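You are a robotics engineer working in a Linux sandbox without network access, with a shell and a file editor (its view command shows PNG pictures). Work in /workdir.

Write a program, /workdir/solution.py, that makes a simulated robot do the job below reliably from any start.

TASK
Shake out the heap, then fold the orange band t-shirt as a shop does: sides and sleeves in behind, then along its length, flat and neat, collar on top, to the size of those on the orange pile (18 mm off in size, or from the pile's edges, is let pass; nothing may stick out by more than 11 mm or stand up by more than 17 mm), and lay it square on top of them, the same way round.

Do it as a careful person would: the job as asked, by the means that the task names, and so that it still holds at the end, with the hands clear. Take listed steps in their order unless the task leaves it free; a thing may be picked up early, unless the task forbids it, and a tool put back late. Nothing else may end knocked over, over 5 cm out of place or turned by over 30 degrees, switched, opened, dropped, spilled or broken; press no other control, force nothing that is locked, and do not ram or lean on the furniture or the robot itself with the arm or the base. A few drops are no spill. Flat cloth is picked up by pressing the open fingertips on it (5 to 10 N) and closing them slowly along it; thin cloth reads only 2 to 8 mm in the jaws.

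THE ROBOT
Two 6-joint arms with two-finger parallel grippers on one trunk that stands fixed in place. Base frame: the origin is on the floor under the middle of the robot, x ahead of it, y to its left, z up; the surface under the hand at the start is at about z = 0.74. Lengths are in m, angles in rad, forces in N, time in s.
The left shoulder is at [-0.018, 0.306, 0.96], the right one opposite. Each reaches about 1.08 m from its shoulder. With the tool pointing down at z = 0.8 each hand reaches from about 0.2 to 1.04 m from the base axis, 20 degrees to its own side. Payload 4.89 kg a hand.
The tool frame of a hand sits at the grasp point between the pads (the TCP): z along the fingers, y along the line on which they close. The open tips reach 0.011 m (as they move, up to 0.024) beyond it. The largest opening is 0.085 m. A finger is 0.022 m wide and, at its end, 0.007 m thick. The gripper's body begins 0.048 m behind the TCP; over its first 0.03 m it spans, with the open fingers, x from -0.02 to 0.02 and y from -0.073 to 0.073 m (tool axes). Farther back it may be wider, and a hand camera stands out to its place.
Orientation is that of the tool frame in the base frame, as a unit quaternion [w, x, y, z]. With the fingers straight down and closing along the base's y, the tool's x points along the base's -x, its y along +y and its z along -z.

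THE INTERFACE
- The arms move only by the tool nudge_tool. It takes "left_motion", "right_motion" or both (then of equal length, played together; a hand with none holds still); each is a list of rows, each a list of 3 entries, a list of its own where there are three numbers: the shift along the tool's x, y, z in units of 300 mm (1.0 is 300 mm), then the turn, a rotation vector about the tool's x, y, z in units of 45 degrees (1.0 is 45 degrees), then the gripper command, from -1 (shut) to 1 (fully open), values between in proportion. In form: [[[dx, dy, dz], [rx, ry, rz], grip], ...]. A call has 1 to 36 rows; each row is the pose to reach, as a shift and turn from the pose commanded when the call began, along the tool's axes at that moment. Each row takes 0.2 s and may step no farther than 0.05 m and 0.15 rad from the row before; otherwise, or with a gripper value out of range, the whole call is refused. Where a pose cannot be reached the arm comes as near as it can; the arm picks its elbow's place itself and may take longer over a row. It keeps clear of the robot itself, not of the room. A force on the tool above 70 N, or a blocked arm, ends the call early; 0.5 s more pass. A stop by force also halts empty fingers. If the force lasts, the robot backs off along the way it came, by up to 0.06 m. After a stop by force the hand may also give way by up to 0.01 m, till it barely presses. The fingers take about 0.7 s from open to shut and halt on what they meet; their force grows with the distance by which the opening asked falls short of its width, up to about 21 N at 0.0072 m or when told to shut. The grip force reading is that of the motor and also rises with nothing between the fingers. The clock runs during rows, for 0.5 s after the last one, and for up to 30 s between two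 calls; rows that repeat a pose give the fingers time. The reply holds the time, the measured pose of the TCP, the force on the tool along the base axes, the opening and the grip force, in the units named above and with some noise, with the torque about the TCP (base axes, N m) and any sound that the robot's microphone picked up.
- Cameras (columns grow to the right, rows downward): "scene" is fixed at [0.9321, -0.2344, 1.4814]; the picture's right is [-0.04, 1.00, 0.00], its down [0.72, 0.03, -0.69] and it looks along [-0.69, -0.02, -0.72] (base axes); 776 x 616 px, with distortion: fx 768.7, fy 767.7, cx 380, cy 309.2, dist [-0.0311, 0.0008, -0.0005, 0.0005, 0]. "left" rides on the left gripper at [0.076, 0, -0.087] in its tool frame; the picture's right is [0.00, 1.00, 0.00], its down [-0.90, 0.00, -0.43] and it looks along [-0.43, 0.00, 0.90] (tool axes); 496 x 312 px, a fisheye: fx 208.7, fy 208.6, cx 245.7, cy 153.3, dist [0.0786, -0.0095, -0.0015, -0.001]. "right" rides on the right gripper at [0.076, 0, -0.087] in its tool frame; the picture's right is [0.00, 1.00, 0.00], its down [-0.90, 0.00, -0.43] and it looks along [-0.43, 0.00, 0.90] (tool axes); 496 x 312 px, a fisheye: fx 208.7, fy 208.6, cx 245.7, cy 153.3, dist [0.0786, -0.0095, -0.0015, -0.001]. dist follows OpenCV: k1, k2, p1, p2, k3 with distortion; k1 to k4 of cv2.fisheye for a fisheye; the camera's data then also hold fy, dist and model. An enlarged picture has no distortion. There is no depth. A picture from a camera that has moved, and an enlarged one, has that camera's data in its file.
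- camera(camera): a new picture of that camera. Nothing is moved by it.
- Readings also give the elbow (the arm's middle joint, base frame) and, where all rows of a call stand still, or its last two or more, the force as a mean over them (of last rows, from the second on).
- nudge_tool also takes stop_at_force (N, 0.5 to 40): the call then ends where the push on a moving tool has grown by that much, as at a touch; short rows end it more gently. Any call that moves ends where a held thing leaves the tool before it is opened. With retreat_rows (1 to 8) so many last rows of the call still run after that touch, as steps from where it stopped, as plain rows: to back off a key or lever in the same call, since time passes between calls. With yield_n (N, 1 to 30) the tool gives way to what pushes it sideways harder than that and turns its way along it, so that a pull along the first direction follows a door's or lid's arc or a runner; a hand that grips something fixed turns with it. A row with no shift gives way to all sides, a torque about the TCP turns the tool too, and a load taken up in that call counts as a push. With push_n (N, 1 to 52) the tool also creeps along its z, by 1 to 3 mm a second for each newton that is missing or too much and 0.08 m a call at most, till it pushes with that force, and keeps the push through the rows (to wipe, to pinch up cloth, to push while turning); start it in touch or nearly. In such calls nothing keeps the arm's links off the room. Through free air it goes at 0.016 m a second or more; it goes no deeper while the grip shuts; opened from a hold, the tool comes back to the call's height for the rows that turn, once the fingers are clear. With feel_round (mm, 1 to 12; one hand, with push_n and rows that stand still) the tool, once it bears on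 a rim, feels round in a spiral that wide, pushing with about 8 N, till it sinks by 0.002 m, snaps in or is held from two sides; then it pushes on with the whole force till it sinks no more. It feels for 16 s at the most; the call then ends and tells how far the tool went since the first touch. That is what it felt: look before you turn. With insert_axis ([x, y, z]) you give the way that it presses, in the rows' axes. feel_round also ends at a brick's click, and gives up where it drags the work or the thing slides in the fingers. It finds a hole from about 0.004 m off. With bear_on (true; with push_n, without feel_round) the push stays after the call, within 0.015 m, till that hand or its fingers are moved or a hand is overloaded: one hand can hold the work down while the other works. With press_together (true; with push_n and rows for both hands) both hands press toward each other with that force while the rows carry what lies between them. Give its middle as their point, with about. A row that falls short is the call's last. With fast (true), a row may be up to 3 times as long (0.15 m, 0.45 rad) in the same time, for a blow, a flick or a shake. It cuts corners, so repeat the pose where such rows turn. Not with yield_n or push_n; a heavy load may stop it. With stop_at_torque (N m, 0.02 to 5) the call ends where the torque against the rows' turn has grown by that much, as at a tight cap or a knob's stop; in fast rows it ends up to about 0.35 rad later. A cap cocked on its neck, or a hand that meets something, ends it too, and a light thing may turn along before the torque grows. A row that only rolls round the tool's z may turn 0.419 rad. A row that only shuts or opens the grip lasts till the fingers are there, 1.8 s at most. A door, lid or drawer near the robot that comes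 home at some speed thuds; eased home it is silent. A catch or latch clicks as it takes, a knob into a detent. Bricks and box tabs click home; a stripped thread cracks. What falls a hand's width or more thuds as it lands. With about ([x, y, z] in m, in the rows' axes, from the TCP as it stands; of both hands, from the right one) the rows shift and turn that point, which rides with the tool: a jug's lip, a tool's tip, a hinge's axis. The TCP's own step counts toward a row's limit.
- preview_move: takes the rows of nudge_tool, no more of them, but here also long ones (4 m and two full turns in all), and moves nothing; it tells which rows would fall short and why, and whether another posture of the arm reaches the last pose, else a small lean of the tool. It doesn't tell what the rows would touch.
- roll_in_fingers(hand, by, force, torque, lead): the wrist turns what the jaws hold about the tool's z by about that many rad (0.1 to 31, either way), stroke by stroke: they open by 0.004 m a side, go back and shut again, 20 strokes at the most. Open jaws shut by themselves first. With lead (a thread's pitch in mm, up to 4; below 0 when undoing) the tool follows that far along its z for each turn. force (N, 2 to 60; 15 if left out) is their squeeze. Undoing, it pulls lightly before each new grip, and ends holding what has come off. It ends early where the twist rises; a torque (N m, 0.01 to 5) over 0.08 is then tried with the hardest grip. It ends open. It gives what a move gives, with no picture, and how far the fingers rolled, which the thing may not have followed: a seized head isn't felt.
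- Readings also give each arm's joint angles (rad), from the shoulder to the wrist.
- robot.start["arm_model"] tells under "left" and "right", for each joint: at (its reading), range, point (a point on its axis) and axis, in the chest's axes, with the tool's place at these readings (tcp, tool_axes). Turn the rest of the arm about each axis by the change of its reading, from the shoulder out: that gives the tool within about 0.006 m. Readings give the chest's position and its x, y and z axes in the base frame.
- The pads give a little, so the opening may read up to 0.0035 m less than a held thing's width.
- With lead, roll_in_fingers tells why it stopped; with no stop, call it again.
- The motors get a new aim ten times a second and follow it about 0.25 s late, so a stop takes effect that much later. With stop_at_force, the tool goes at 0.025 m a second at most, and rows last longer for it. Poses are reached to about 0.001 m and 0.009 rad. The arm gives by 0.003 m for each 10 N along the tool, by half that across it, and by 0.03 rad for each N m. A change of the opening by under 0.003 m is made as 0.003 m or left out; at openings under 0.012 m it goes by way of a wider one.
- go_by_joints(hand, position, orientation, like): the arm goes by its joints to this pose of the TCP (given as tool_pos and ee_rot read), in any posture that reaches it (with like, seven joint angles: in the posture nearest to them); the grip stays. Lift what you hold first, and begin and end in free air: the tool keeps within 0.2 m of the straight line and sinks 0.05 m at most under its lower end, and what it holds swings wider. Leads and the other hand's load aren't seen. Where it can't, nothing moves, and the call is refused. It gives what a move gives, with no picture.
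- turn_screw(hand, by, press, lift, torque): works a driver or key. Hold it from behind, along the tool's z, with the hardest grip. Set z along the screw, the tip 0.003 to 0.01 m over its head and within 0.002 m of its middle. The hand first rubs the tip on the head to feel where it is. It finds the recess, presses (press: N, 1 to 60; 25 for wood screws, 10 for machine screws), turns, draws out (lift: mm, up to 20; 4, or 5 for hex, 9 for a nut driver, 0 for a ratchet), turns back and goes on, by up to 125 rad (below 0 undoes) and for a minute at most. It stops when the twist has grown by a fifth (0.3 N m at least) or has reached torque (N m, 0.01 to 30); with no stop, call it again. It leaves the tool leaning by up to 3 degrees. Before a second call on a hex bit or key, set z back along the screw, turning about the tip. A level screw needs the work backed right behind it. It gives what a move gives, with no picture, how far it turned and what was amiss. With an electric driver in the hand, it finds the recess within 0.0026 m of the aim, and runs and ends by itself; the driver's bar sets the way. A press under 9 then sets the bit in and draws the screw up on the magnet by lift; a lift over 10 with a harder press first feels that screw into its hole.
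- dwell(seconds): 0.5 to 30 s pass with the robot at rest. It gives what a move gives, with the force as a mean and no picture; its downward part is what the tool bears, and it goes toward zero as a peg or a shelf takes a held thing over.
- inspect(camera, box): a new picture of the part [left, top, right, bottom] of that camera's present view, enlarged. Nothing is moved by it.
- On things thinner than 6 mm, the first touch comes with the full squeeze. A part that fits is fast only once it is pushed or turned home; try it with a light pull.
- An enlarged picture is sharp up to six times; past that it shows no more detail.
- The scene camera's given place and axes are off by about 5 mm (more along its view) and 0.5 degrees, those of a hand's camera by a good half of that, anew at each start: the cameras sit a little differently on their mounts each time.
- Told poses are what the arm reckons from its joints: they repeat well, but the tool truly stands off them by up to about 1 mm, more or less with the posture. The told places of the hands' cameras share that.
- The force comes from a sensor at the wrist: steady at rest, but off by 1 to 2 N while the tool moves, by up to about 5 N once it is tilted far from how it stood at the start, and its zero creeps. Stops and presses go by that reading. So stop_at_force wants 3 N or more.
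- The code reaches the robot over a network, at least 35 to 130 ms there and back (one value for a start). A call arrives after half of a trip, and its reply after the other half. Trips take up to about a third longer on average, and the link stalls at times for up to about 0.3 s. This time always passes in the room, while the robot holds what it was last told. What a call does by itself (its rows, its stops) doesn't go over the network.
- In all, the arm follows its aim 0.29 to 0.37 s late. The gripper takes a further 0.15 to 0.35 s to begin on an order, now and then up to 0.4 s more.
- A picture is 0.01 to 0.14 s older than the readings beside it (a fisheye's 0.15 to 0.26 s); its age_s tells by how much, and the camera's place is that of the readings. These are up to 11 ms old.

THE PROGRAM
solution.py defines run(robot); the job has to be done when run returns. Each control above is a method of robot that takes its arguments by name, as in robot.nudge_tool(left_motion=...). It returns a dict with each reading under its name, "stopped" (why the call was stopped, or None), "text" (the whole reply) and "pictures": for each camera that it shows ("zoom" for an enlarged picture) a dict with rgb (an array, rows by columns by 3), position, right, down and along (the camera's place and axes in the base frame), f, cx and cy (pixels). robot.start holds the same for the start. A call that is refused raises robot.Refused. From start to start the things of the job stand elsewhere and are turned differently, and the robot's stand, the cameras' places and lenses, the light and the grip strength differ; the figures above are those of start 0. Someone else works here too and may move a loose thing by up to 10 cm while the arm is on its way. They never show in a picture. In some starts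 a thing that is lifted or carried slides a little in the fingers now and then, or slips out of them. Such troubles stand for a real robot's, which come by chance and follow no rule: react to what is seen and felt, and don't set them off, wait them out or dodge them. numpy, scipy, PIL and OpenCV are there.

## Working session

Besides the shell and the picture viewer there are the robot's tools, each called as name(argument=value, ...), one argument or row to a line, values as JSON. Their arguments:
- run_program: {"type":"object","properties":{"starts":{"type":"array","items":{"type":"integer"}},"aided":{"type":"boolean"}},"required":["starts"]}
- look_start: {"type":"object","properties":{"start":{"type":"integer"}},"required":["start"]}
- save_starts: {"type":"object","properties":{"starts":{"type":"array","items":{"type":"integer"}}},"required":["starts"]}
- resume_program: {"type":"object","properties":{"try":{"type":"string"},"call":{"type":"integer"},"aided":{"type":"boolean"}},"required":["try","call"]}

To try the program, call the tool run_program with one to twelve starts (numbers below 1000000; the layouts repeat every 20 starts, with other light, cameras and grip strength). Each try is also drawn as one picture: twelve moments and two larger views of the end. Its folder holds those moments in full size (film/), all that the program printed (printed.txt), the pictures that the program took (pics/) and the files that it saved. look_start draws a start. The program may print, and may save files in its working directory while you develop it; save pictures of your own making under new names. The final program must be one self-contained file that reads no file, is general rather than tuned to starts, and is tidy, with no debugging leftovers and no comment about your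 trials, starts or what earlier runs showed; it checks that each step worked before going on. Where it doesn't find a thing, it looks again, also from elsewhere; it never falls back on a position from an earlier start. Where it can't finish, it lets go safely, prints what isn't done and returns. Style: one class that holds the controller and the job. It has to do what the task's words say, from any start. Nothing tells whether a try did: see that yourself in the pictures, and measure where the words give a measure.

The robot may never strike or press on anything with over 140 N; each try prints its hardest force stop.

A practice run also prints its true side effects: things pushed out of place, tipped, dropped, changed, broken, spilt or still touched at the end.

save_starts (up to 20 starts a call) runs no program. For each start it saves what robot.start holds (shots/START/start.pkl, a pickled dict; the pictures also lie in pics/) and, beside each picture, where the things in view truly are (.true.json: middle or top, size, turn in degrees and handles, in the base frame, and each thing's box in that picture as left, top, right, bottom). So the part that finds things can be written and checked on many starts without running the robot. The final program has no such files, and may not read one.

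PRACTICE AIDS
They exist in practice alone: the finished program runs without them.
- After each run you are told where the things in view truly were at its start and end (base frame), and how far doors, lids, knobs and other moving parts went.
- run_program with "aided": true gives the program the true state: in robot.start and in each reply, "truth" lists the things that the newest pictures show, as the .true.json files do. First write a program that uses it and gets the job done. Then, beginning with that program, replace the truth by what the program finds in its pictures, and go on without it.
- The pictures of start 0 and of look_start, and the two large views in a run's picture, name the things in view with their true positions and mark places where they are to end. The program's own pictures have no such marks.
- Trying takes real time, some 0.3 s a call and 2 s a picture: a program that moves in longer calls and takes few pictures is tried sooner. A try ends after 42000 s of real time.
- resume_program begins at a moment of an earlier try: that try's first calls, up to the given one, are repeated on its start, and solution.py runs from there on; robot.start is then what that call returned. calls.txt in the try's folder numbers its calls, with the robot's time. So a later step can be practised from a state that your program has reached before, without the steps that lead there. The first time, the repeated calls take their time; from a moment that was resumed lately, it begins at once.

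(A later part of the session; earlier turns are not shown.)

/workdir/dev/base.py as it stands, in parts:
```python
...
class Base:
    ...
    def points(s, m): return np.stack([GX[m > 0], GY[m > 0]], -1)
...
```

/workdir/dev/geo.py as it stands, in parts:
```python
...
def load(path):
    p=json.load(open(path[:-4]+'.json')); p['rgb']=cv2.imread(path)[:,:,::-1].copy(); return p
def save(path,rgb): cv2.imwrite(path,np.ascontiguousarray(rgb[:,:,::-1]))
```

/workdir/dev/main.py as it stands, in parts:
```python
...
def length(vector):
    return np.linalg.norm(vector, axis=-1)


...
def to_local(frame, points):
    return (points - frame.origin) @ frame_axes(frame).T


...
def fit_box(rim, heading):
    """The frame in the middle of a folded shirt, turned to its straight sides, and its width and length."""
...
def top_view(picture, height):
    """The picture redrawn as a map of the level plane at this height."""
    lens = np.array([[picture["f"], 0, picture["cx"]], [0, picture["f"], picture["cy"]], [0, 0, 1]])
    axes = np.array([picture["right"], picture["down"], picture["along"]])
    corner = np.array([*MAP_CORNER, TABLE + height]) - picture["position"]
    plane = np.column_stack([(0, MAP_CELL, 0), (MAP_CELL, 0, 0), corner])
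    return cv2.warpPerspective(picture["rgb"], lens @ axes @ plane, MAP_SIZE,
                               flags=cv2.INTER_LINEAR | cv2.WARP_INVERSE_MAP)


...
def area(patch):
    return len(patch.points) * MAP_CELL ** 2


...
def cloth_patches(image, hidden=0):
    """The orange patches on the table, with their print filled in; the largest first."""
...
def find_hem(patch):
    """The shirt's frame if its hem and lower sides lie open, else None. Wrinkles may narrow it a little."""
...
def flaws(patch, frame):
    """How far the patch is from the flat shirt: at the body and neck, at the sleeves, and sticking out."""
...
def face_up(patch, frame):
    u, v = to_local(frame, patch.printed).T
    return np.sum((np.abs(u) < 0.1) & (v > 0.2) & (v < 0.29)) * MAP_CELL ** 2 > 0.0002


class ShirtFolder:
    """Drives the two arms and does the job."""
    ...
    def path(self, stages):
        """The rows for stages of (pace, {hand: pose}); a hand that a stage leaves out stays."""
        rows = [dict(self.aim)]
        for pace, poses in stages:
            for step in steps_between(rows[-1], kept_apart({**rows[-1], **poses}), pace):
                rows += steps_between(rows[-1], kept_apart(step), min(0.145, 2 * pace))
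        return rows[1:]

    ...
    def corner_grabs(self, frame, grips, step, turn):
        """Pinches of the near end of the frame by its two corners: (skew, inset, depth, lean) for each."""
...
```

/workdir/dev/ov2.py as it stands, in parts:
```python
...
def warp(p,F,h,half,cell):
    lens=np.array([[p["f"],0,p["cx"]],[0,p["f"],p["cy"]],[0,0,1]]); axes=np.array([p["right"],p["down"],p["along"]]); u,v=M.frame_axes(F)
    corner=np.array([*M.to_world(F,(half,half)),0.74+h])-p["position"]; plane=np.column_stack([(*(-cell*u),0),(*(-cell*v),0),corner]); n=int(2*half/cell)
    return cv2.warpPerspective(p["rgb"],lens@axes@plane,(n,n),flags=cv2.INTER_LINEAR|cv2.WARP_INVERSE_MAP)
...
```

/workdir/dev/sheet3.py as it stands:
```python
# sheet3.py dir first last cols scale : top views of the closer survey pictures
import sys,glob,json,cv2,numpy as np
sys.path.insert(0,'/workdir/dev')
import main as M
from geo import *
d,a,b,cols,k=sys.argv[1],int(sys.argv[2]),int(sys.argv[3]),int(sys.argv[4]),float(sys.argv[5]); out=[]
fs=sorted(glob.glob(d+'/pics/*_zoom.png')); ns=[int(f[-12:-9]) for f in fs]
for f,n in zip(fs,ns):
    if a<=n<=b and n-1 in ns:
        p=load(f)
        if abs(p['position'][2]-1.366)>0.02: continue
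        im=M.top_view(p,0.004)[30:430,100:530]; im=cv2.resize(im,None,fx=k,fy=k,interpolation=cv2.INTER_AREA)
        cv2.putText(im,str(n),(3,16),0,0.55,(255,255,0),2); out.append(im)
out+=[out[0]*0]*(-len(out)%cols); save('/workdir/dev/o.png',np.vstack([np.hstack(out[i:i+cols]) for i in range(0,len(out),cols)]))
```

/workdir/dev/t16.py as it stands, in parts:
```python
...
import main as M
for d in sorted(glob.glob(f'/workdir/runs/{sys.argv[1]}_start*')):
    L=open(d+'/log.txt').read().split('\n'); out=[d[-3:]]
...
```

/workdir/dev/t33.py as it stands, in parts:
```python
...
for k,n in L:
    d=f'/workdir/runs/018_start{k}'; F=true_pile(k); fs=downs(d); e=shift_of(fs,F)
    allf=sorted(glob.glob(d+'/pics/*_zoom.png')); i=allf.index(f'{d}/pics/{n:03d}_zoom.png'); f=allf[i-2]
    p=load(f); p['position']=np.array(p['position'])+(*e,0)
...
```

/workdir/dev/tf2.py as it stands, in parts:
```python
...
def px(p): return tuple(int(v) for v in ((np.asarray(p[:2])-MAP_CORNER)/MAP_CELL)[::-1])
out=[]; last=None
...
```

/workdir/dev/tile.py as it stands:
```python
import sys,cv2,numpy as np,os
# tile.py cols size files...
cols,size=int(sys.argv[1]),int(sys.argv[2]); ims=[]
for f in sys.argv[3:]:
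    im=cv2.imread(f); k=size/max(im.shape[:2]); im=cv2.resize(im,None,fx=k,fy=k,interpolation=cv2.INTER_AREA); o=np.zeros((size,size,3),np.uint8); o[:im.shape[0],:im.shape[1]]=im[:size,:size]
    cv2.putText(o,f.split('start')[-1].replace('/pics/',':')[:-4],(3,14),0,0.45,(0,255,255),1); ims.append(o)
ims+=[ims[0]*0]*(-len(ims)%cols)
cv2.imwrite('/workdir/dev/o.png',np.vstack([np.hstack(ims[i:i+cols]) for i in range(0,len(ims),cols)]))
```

View /workdir/dev/o.png

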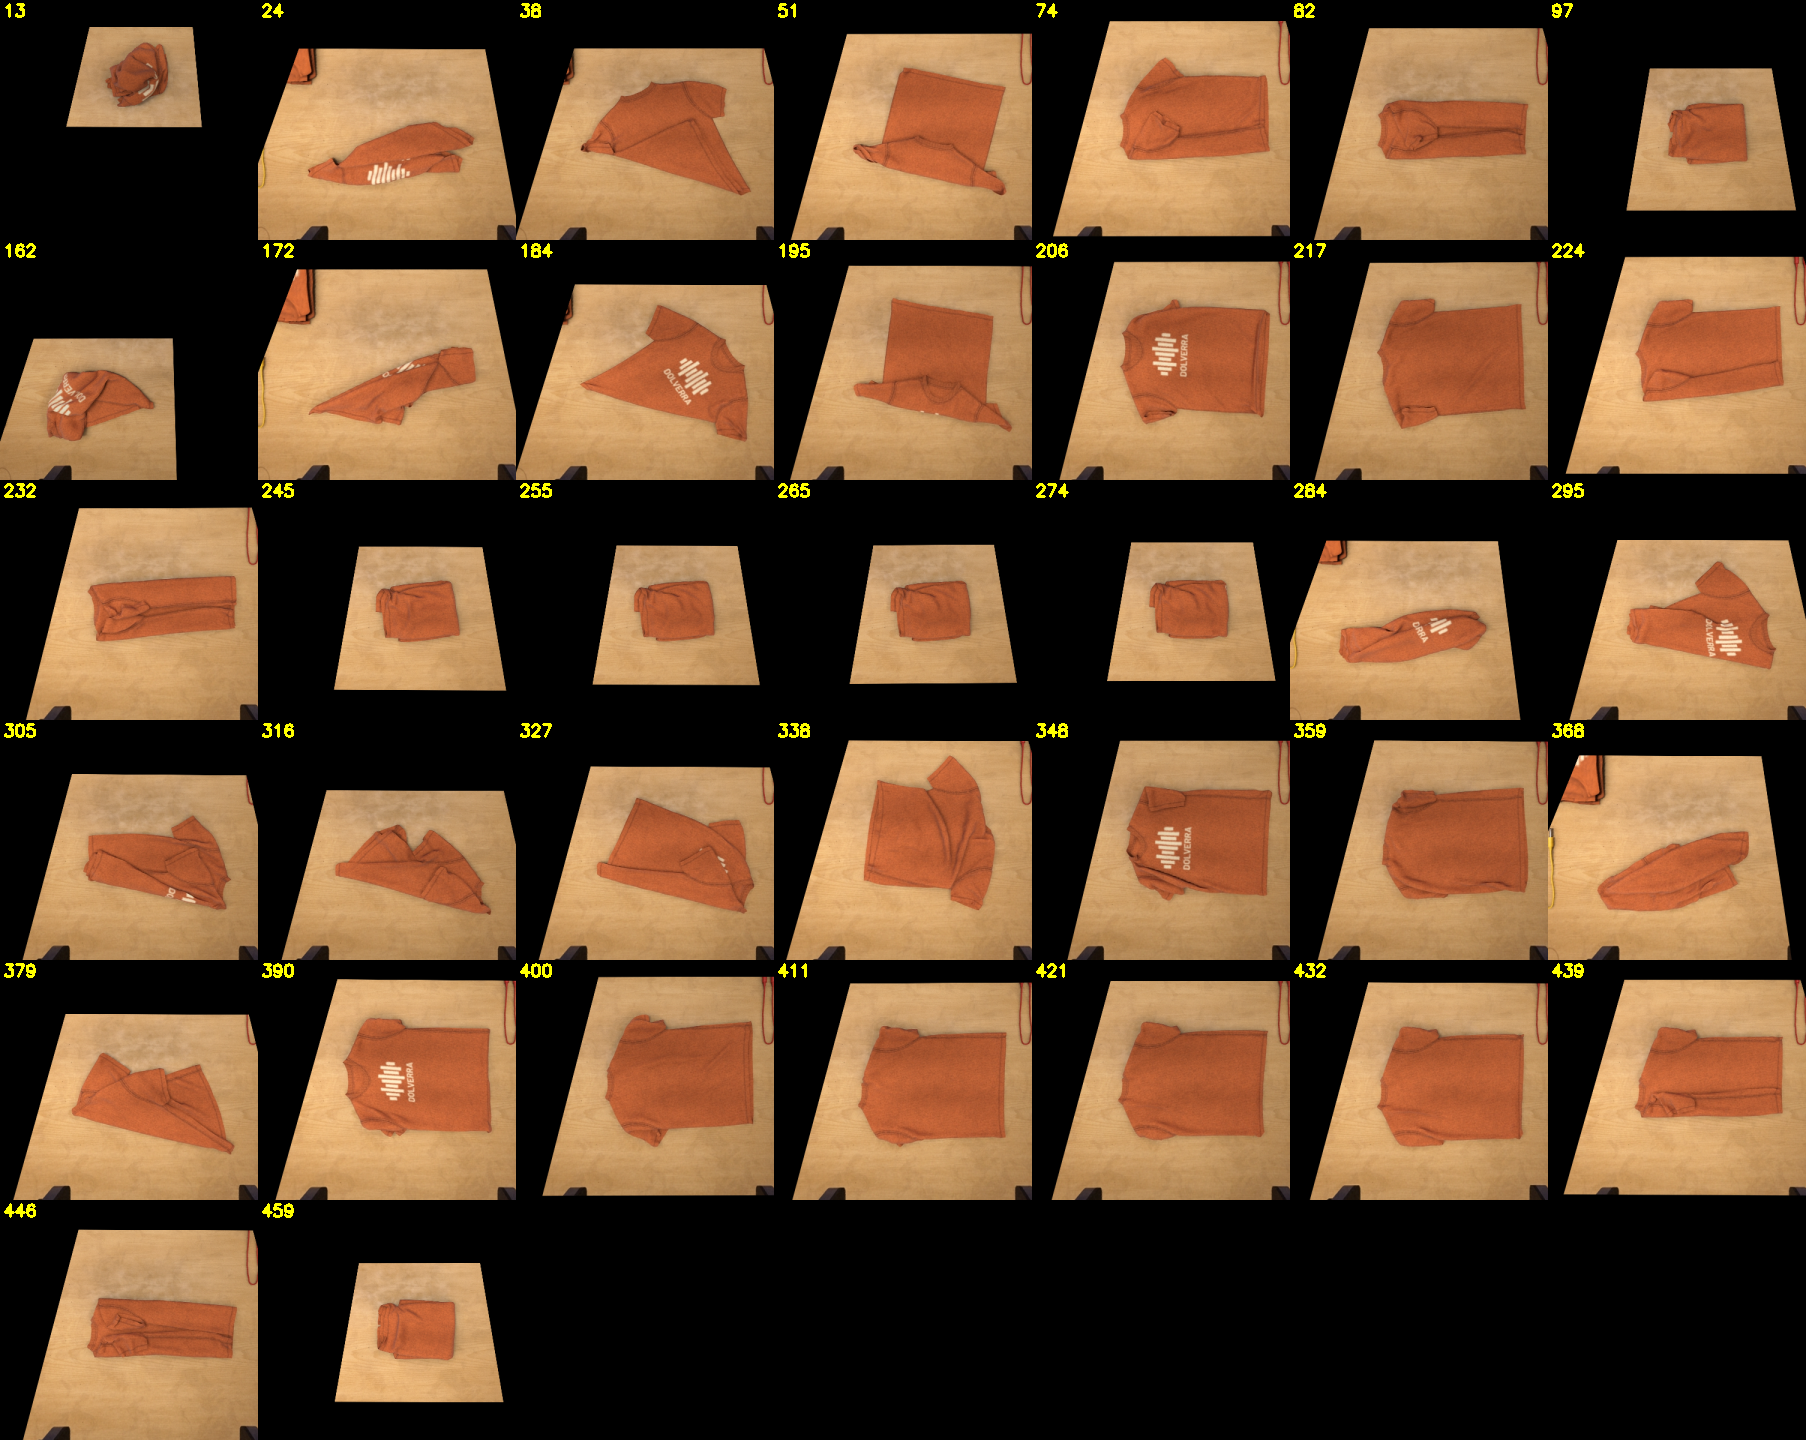

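```bash
cd /workdir; cat > dev/t34.py <<'EOF'
import sys,glob,json,cv2,numpy as np
sys.path.insert(0,'/workdir/dev')
import main as M
from ov2 import *
k=int(sys.argv[1]); out=[];half,cell=0.16,0.0008; G=None
for n in map(int,sys.argv[2:]):
    d=f'/workdir/runs/018_start{k}'; p=load(f'{d}/pics/{n:03d}_zoom.png')
    q=min(M.cloth_patches(M.top_view(p,0.012)),key=lambda q:M.length(q.points.mean(0)-(0.68,-0.25)))
    F,size=M.fit_box(q.rim,-90); G=G or F
    im=warp(p,G,0.012,half,cell); px=lambda P:tuple(np.round((half-M.to_local(G,np.array(P)[:2]))/cell).astype(int).tolist())
    f=M.ShirtFolder.__new__(M.ShirtFolder); f.shirt=q
    for h,g in f.corner_grabs(F,{**M.FOLD_GRIPS,'left':(62,0.022 if k%20==0 else .034,0.032,27)},0.007,-90).items():
        cv2.line(im,px(g.anchor),px(g.anchor+g.gap*g.outward),(0,255,0),1); cv2.circle(im,px(g.anchor),3,(0,255,0),-1)
    cv2.putText(im,f'{k} {n} {np.round(1000*size)} {F.heading:.0f}',(3,14),0,0.5,(255,255,255),1); out.append(im)
save('/workdir/dev/o.png',np.hstack(out))
EOF
python3 dev/t34.py 420 245 255 265 274; awk '$1>=188 && $1<=222' runs/018_start420/calls.txt | tr '\n' ';'; grep -n "" runs/018_start438/calls.txt | sed -n 1,3p; cat runs/018_start438/printed.txt
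```

```text
188 398.3 s nudge_tool;189 400.5 s nudge_tool;190 404.3 s nudge_tool;191 407.1 s nudge_tool;192 410.0 s nudge_tool;193 410.1 s inspect;194 410.4 s inspect;195 413.1 s nudge_tool;196 415.3 s nudge_tool;197 416.4 s nudge_tool;198 418.6 s nudge_tool;199 420.8 s nudge_tool;200 425.0 s nudge_tool;201 425.1 s inspect;202 428.4 s nudge_tool;203 431.8 s nudge_tool;204 434.8 s nudge_tool;205 434.9 s inspect;206 435.1 s inspect;207 437.7 s nudge_tool;208 437.9 s inspect;209 440.6 s nudge_tool;210 442.7 s nudge_tool;211 444.8 s nudge_tool;212 449.1 s nudge_tool;213 450.9 s nudge_tool;214 451.0 s inspect;215 451.2 s inspect;216 453.9 s nudge_tool;217 454.1 s inspect;218 456.8 s nudge_tool;219 458.7 s nudge_tool;220 460.9 s nudge_tool;221 470.0 s nudge_tool;222 471.7 s nudge_tool;1:1 2.1 s nudge_tool
2:2 2.2 s inspect
3:3 4.2 s nudge_tool
Setback: a pinch did not take the cloth
The shirt is on the pile: it passes the pile's edge by 8 mm, it sticks out by 3 mm, it stands up by 6 mm
Done.
```

View /workdir/dev/o.png

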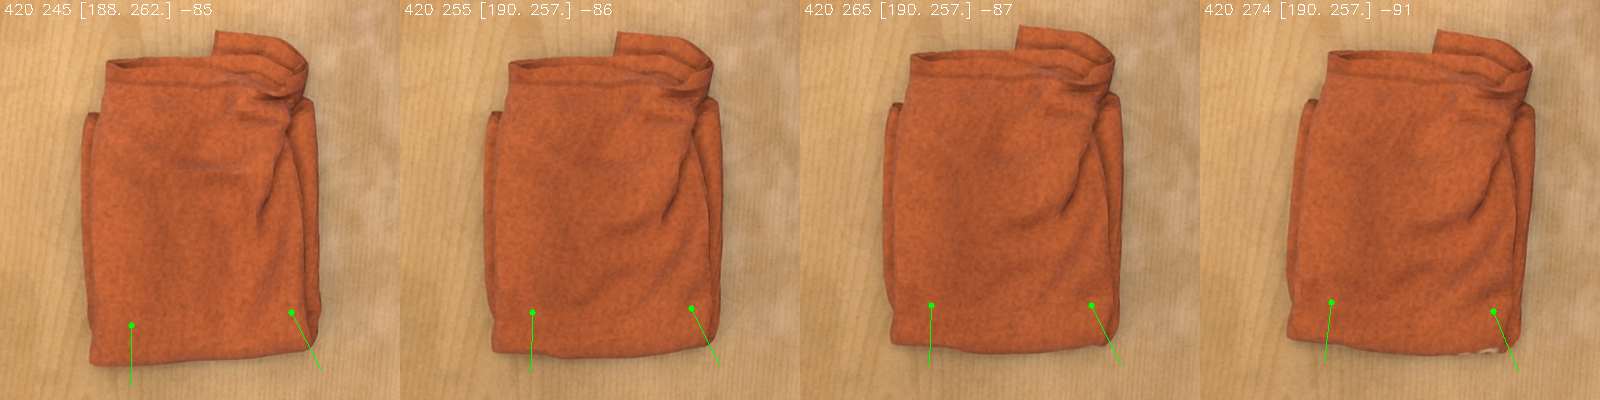

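```bash
cd /workdir; sed -i 's/1.366)>0.02/1.366)>0.03/; s/a<=n<=b and n-1 in ns/a<=n<=b and (n-1 in ns) and n+1 not in ns/' dev/sheet3.py; python3 dev/sheet3.py runs/018_start434 0 510 7 0.6
```

```text
(no output)
```

View /workdir/dev/o.png

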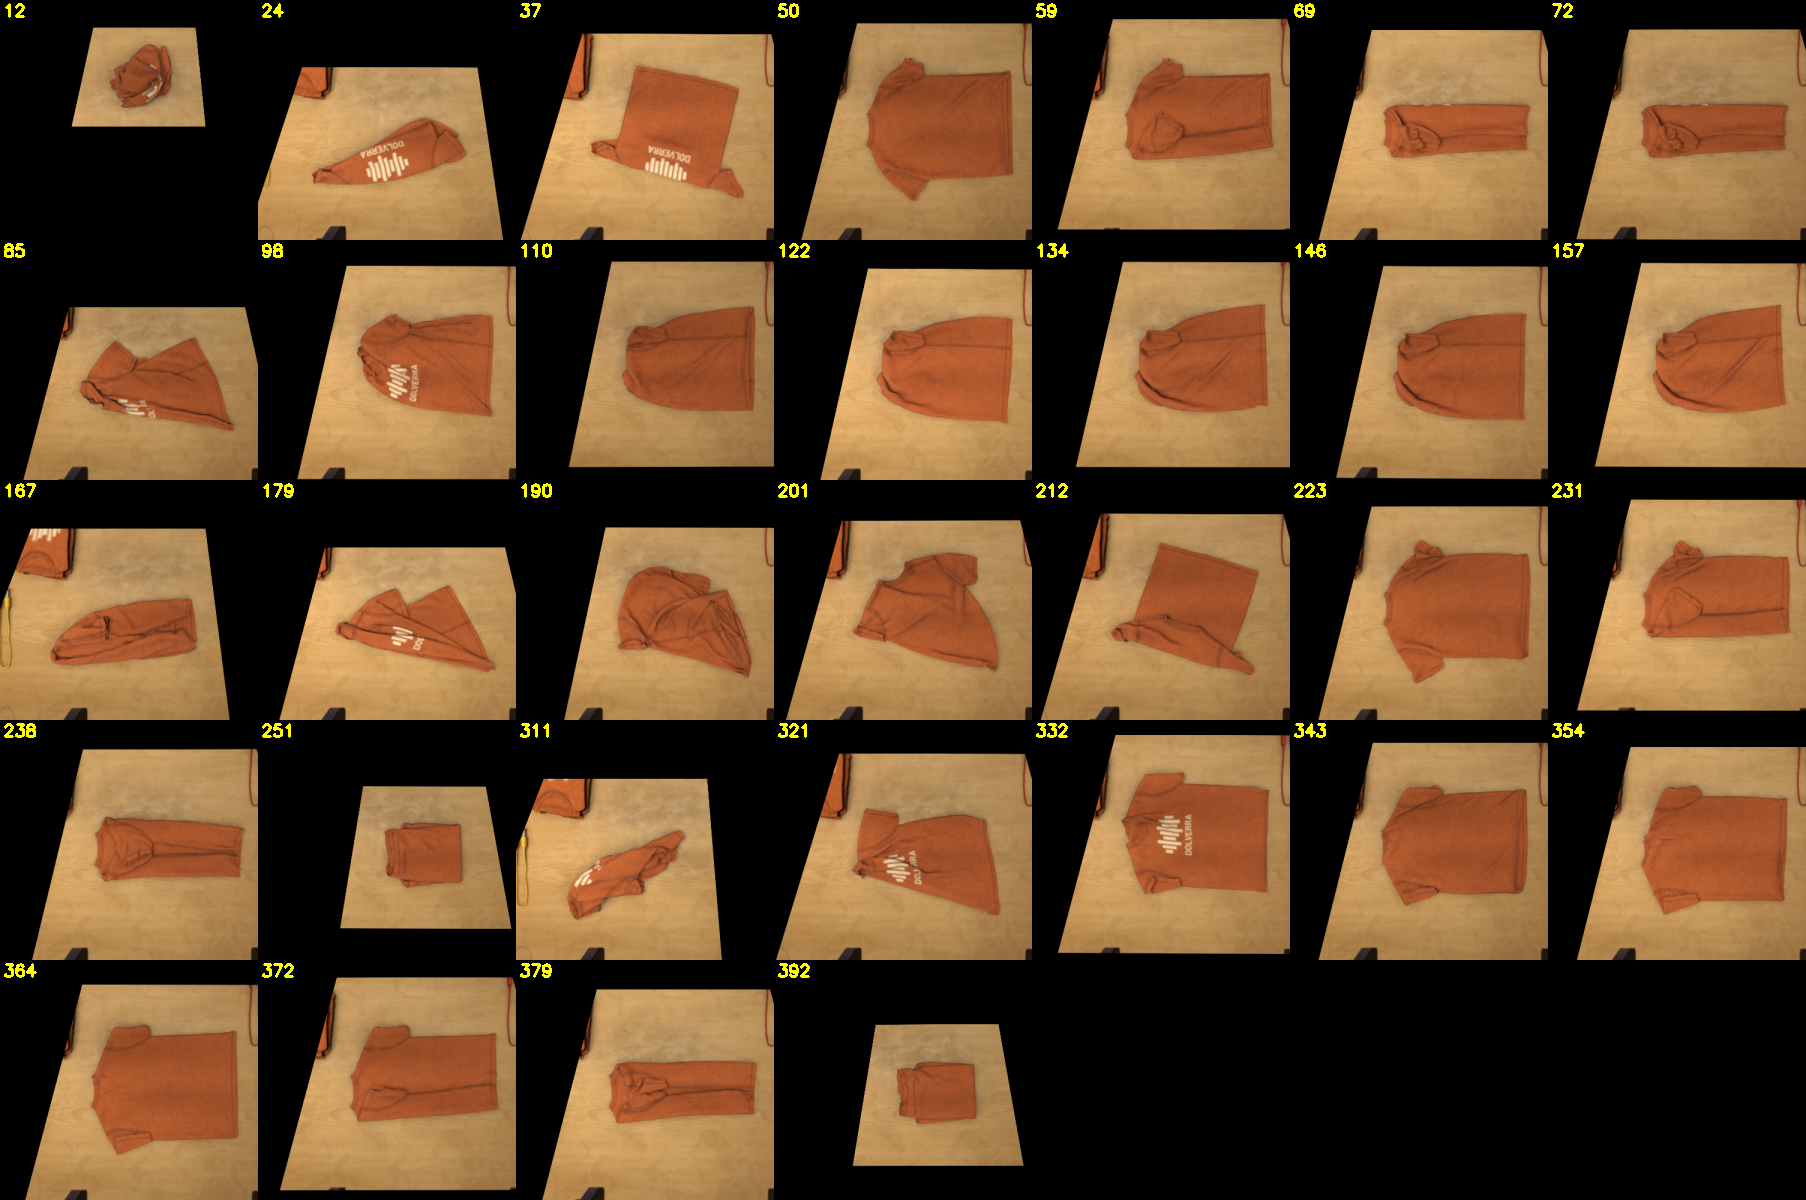

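```bash
cd /workdir; cat > dev/t35.py <<'EOF'
import sys,glob,json,cv2,numpy as np
sys.path.insert(0,'/workdir/dev')
import main as M
from geo import *
def one(d):
    fs=sorted(glob.glob(d+'/pics/*_zoom.png')); ns=[int(f[-12:-9]) for f in fs]; s=d[-3:]+': '
    for f,n in zip(fs,ns):
        if n-1 in ns and n+1 not in ns:
            p=load(f)
            if abs(p['position'][2]-1.366)>0.03: continue
            P=M.cloth_patches(M.top_view(p,0.004))
            if not P: continue
            q=P[0]; F=M.find_hem(q) if M.area(q)>0.09 else None
            s+=f"{n}:{M.area(q):.3f}"+(f"{'U' if M.face_up(q,F) else 'D'}{round(F.heading)%360}{np.round(1000*M.flaws(q,F)).astype(int).tolist()}".replace(' ','') if F else '')+' '
    return s
import multiprocessing as mp
with mp.Pool(2) as p: print('\n'.join(p.map(one,sorted(glob.glob(f'/workdir/runs/{sys.argv[1]}_start*')))))
EOF
python3 dev/t35.py 018
```

```text
420: 13:0.031 24:0.062 38:0.119 51:0.129D347[138,113,1000] 74:0.130 82:0.089 97:0.047 162:0.050 172:0.063 184:0.126 195:0.131D351[129,106,16] 206:0.163U266[13,87,12] 217:0.167D273[11,63,17] 224:0.135D92[58,141,18] 232:0.087 245:0.046 255:0.046 265:0.046 274:0.046 284:0.060 295:0.098 305:0.094 316:0.082 327:0.123 338:0.150D83[75,79,3] 348:0.155U268[18,101,7] 359:0.157D273[17,90,14] 368:0.083 379:0.103 390:0.161U271[13,86,8] 400:0.165D271[20,64,20] 411:0.163D270[17,77,12] 421:0.162D269[20,76,9] 432:0.164D270[21,73,7] 439:0.126 446:0.086 459:0.047 
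423: 13:0.031 24:0.057 38:0.121 51:0.132D350[130,105,9] 65:0.173D269[19,37,19] 74:0.134 83:0.092 98:0.049 
424: 13:0.030 25:0.059 38:0.125 51:0.102 64:0.165U271[18,69,8] 77:0.162D268[15,64,16] 90:0.166D272[13,67,12] 99:0.135 107:0.087 121:0.046 
426: 13:0.030 25:0.055 38:0.110 52:0.133D347[134,110,4] 65:0.176D268[19,25,19] 74:0.135 83:0.090 98:0.049 170:0.059 181:0.115 193:0.166U268[22,34,12] 204:0.166D267[14,72,14] 215:0.172D269[19,55,19] 222:0.127 230:0.090 243:0.049 
428: 12:0.030 24:0.062 37:0.112 50:0.134D343[133,109,17] 64:0.169D270[17,41,17] 73:0.128 82:0.090 97:0.048 
429: 12:0.030 25:0.059 38:0.123 63:0.155U270[26,87,5] 77:0.151D269[28,86,9] 89:0.154D266[35,73,7] 101:0.156D272[27,75,9] 109:0.121 118:0.086 132:0.047 200:0.039 223:0.156U269[29,94,7] 234:0.164D274[18,63,17] 245:0.168D268[16,52,16] 252:0.130 260:0.087 273:0.047 
430: 12:0.029 24:0.058 37:0.105 50:0.131U345[134,109,11] 64:0.160D268[16,53,9] 73:0.121 82:0.086 97:0.045 
431: 12:0.031 25:0.069 38:0.120 51:0.129D350[142,119,1000] 64:0.178D269[21,32,20] 74:0.134 82:0.089 97:0.048 
434: 12:0.030 24:0.056 37:0.126U347[144,115,8] 50:0.169D272[14,40,14] 59:0.129 69:0.076 72:0.076 85:0.097 98:0.124U267[58,143,8] 110:0.128D269[58,162,2] 122:0.131D267[53,155,3] 134:0.129D273[61,159,3] 146:0.132D269[59,146,5] 157:0.128D273[62,151,4] 167:0.080 179:0.084 190:0.109 201:0.120 212:0.127D343[135,110,4] 223:0.168D269[16,56,18] 231:0.127 238:0.090 251:0.049 311:0.048 321:0.116 332:0.163U269[21,79,11] 343:0.160D270[19,89,19] 354:0.165D268[24,72,9] 364:0.169D271[13,65,13] 372:0.129 379:0.088 392:0.048 
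435: 13:0.031 24:0.060 38:0.118 51:0.130D345[139,113,1000] 63:0.172D272[20,46,21] 72:0.131 81:0.087 96:0.047 
437: 12:0.030 25:0.064 38:0.161U342[51,46,14] 51:0.169D268[14,45,14] 61:0.129 70:0.090 86:0.049 
438: 13:0.031 25:0.052 38:0.122 46:0.120 59:0.121 72:0.127D345[148,122,1000] 85:0.193D270[17,41,194] 94:0.149 103:0.088 117:0.048 
```

```bash
cd /workdir; for d in runs/016_start* runs/017_start*; do grep -h "pinch<stack" $d/log.txt | sed -E 's/.*pinch<stack\(([0-9]+)\) +l \[[^]]*\] F\[[^,]*,[^,]*,([^]]*)\] w([0-9.]+) \| r \[[^]]*\] F\[[^,]*,[^,]*,([^]]*)\] w([0-9.]+)/(\1) Fl \2 wl \3 Fr \4 wr \5/' | tr '\n' ' '; echo $(basename $d); done; awk '$1>=205 && $1<=240' runs/018_start420/calls.txt | tr '\n' ';'
```

```text
016_start380
(6) Fl 4.9 wl 0.0488 Fr 1.5 wr 0.048 (7) Fl 9.1 wl 0.006 Fr 5.4 wr 0.006 016_start381
(6) Fl 3.4 wl 0.0488 Fr 5.7 wr 0.0484 (7) Fl 4.7 wl 0.0065 Fr 8.3 wr 0.0076 016_start382
(6) Fl 3.1 wl 0.0507 Fr 1.9 wr 0.048 (7) Fl 3.0 wl 0.0066 Fr 5.9 wr 0.007 016_start383
016_start386
(6) Fl 2.9 wl 0.0504 Fr 3.5 wr 0.0483 (7) Fl 3.4 wl 0.0063 Fr 3.3 wr 0.0073 016_start387
(6) Fl 2.4 wl 0.0499 Fr 2.7 wr 0.0483 (7) Fl 2.1 wl 0.0077 Fr 8.4 wr 0.0064 016_start388
(6) Fl 3.9 wl 0.0488 Fr 1.8 wr 0.0484 (7) Fl 3.4 wl 0.0059 Fr 6.4 wr 0.0068 016_start389
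(6) Fl 6.4 wl 0.0504 Fr 3.0 wr 0.0488 (7) Fl 6.4 wl 0.0064 Fr 2.9 wr 0.0072 016_start391
(6) Fl 4.5 wl 0.0487 Fr 3.8 wr 0.0483 (7) Fl 5.9 wl 0.0057 Fr 4.7 wr 0.0071 016_start392
(6) Fl 2.0 wl 0.048 Fr 3.9 wr 0.0485 (7) Fl 1.6 wl 0.0075 Fr 4.8 wr 0.0085 016_start393
(6) Fl 4.6 wl 0.0508 Fr 2.0 wr 0.0483 (7) Fl 2.7 wl 0.0067 Fr 5.9 wr 0.0076 016_start397
(6) Fl 3.9 wl 0.0504 Fr 3.1 wr 0.048 (7) Fl 3.4 wl 0.0051 Fr 4.3 wr 0.0072 017_start400
(6) Fl 6.0 wl 0.0504 Fr 4.1 wr 0.0488 (7) Fl 5.0 wl 0.006 Fr 5.3 wr 0.0072 017_start401
(6) Fl 4.3 wl 0.0504 Fr 4.1 wr 0.0483 (7) Fl 4.8 wl 0.0059 Fr 5.8 wr 0.0073 017_start405
(6) Fl 3.2 wl 0.0499 Fr 1.8 wr 0.0481 (7) Fl 5.8 wl 0.0075 Fr 3.5 wr 0.0084 017_start406
(6) Fl 3.4 wl 0.0501 Fr 2.1 wr 0.0484 (7) Fl 2.4 wl 0.0072 Fr 4.3 wr 0.0068 017_start407
017_start408
(6) Fl 6.1 wl 0.0505 Fr 2.7 wr 0.0485 (7) Fl 5.7 wl 0.0047 Fr 5.4 wr 0.006 017_start409
(6) Fl 5.5 wl 0.0524 Fr 2.6 wr 0.0483 (7) Fl 7.0 wl 0.0061 Fr 5.7 wr 0.0065 017_start411
(6) Fl 2.2 wl 0.0499 Fr 3.6 wr 0.0488 (7) Fl 5.1 wl 0.0045 Fr 6.7 wr 0.0072 017_start412
(6) Fl 3.6 wl 0.0504 Fr 3.1 wr 0.0487 (7) Fl 5.8 wl 0.0076 Fr 5.2 wr 0.0073 017_start413
(6) Fl 4.7 wl 0.0524 Fr 2.9 wr 0.0488 (7) Fl 5.5 wl 0.0076 Fr 4.6 wr 0.0068 017_start414
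(6) Fl 2.4 wl 0.0499 Fr 4.8 wr 0.048 (7) Fl 3.8 wl 0.0068 Fr 7.5 wr 0.0059 017_start417
205 434.9 s inspect;206 435.1 s inspect;207 437.7 s nudge_tool;208 437.9 s inspect;209 440.6 s nudge_tool;210 442.7 s nudge_tool;211 444.8 s nudge_tool;212 449.1 s nudge_tool;213 450.9 s nudge_tool;214 451.0 s inspect;215 451.2 s inspect;216 453.9 s nudge_tool;217 454.1 s inspect;218 456.8 s nudge_tool;219 458.7 s nudge_tool;220 460.9 s nudge_tool;221 470.0 s nudge_tool;222 471.7 s nudge_tool;223 471.9 s inspect;224 472.1 s inspect;225 474.8 s nudge_tool;226 474.9 s inspect;227 477.5 s nudge_tool;228 479.5 s nudge_tool;229 481.6 s nudge_tool;230 486.1 s nudge_tool;231 487.8 s nudge_tool;232 488.0 s inspect;233 488.2 s inspect;234 488.5 s preview_move;235 490.4 s nudge_tool;236 493.2 s nudge_tool;237 496.5 s nudge_tool;238 500.9 s nudge_tool;239 503.4 s nudge_tool;240 505.6 s nudge_tool;
```

```bash
cd /workdir; python3 dev/tile.py 4 400 runs/017_start{400,409,412,405,406,414,411,417}/v_h1l.png runs/017_start{400,409,412,405,406,414,411,417}/v_h1r.png
```

```text
(no output)
```

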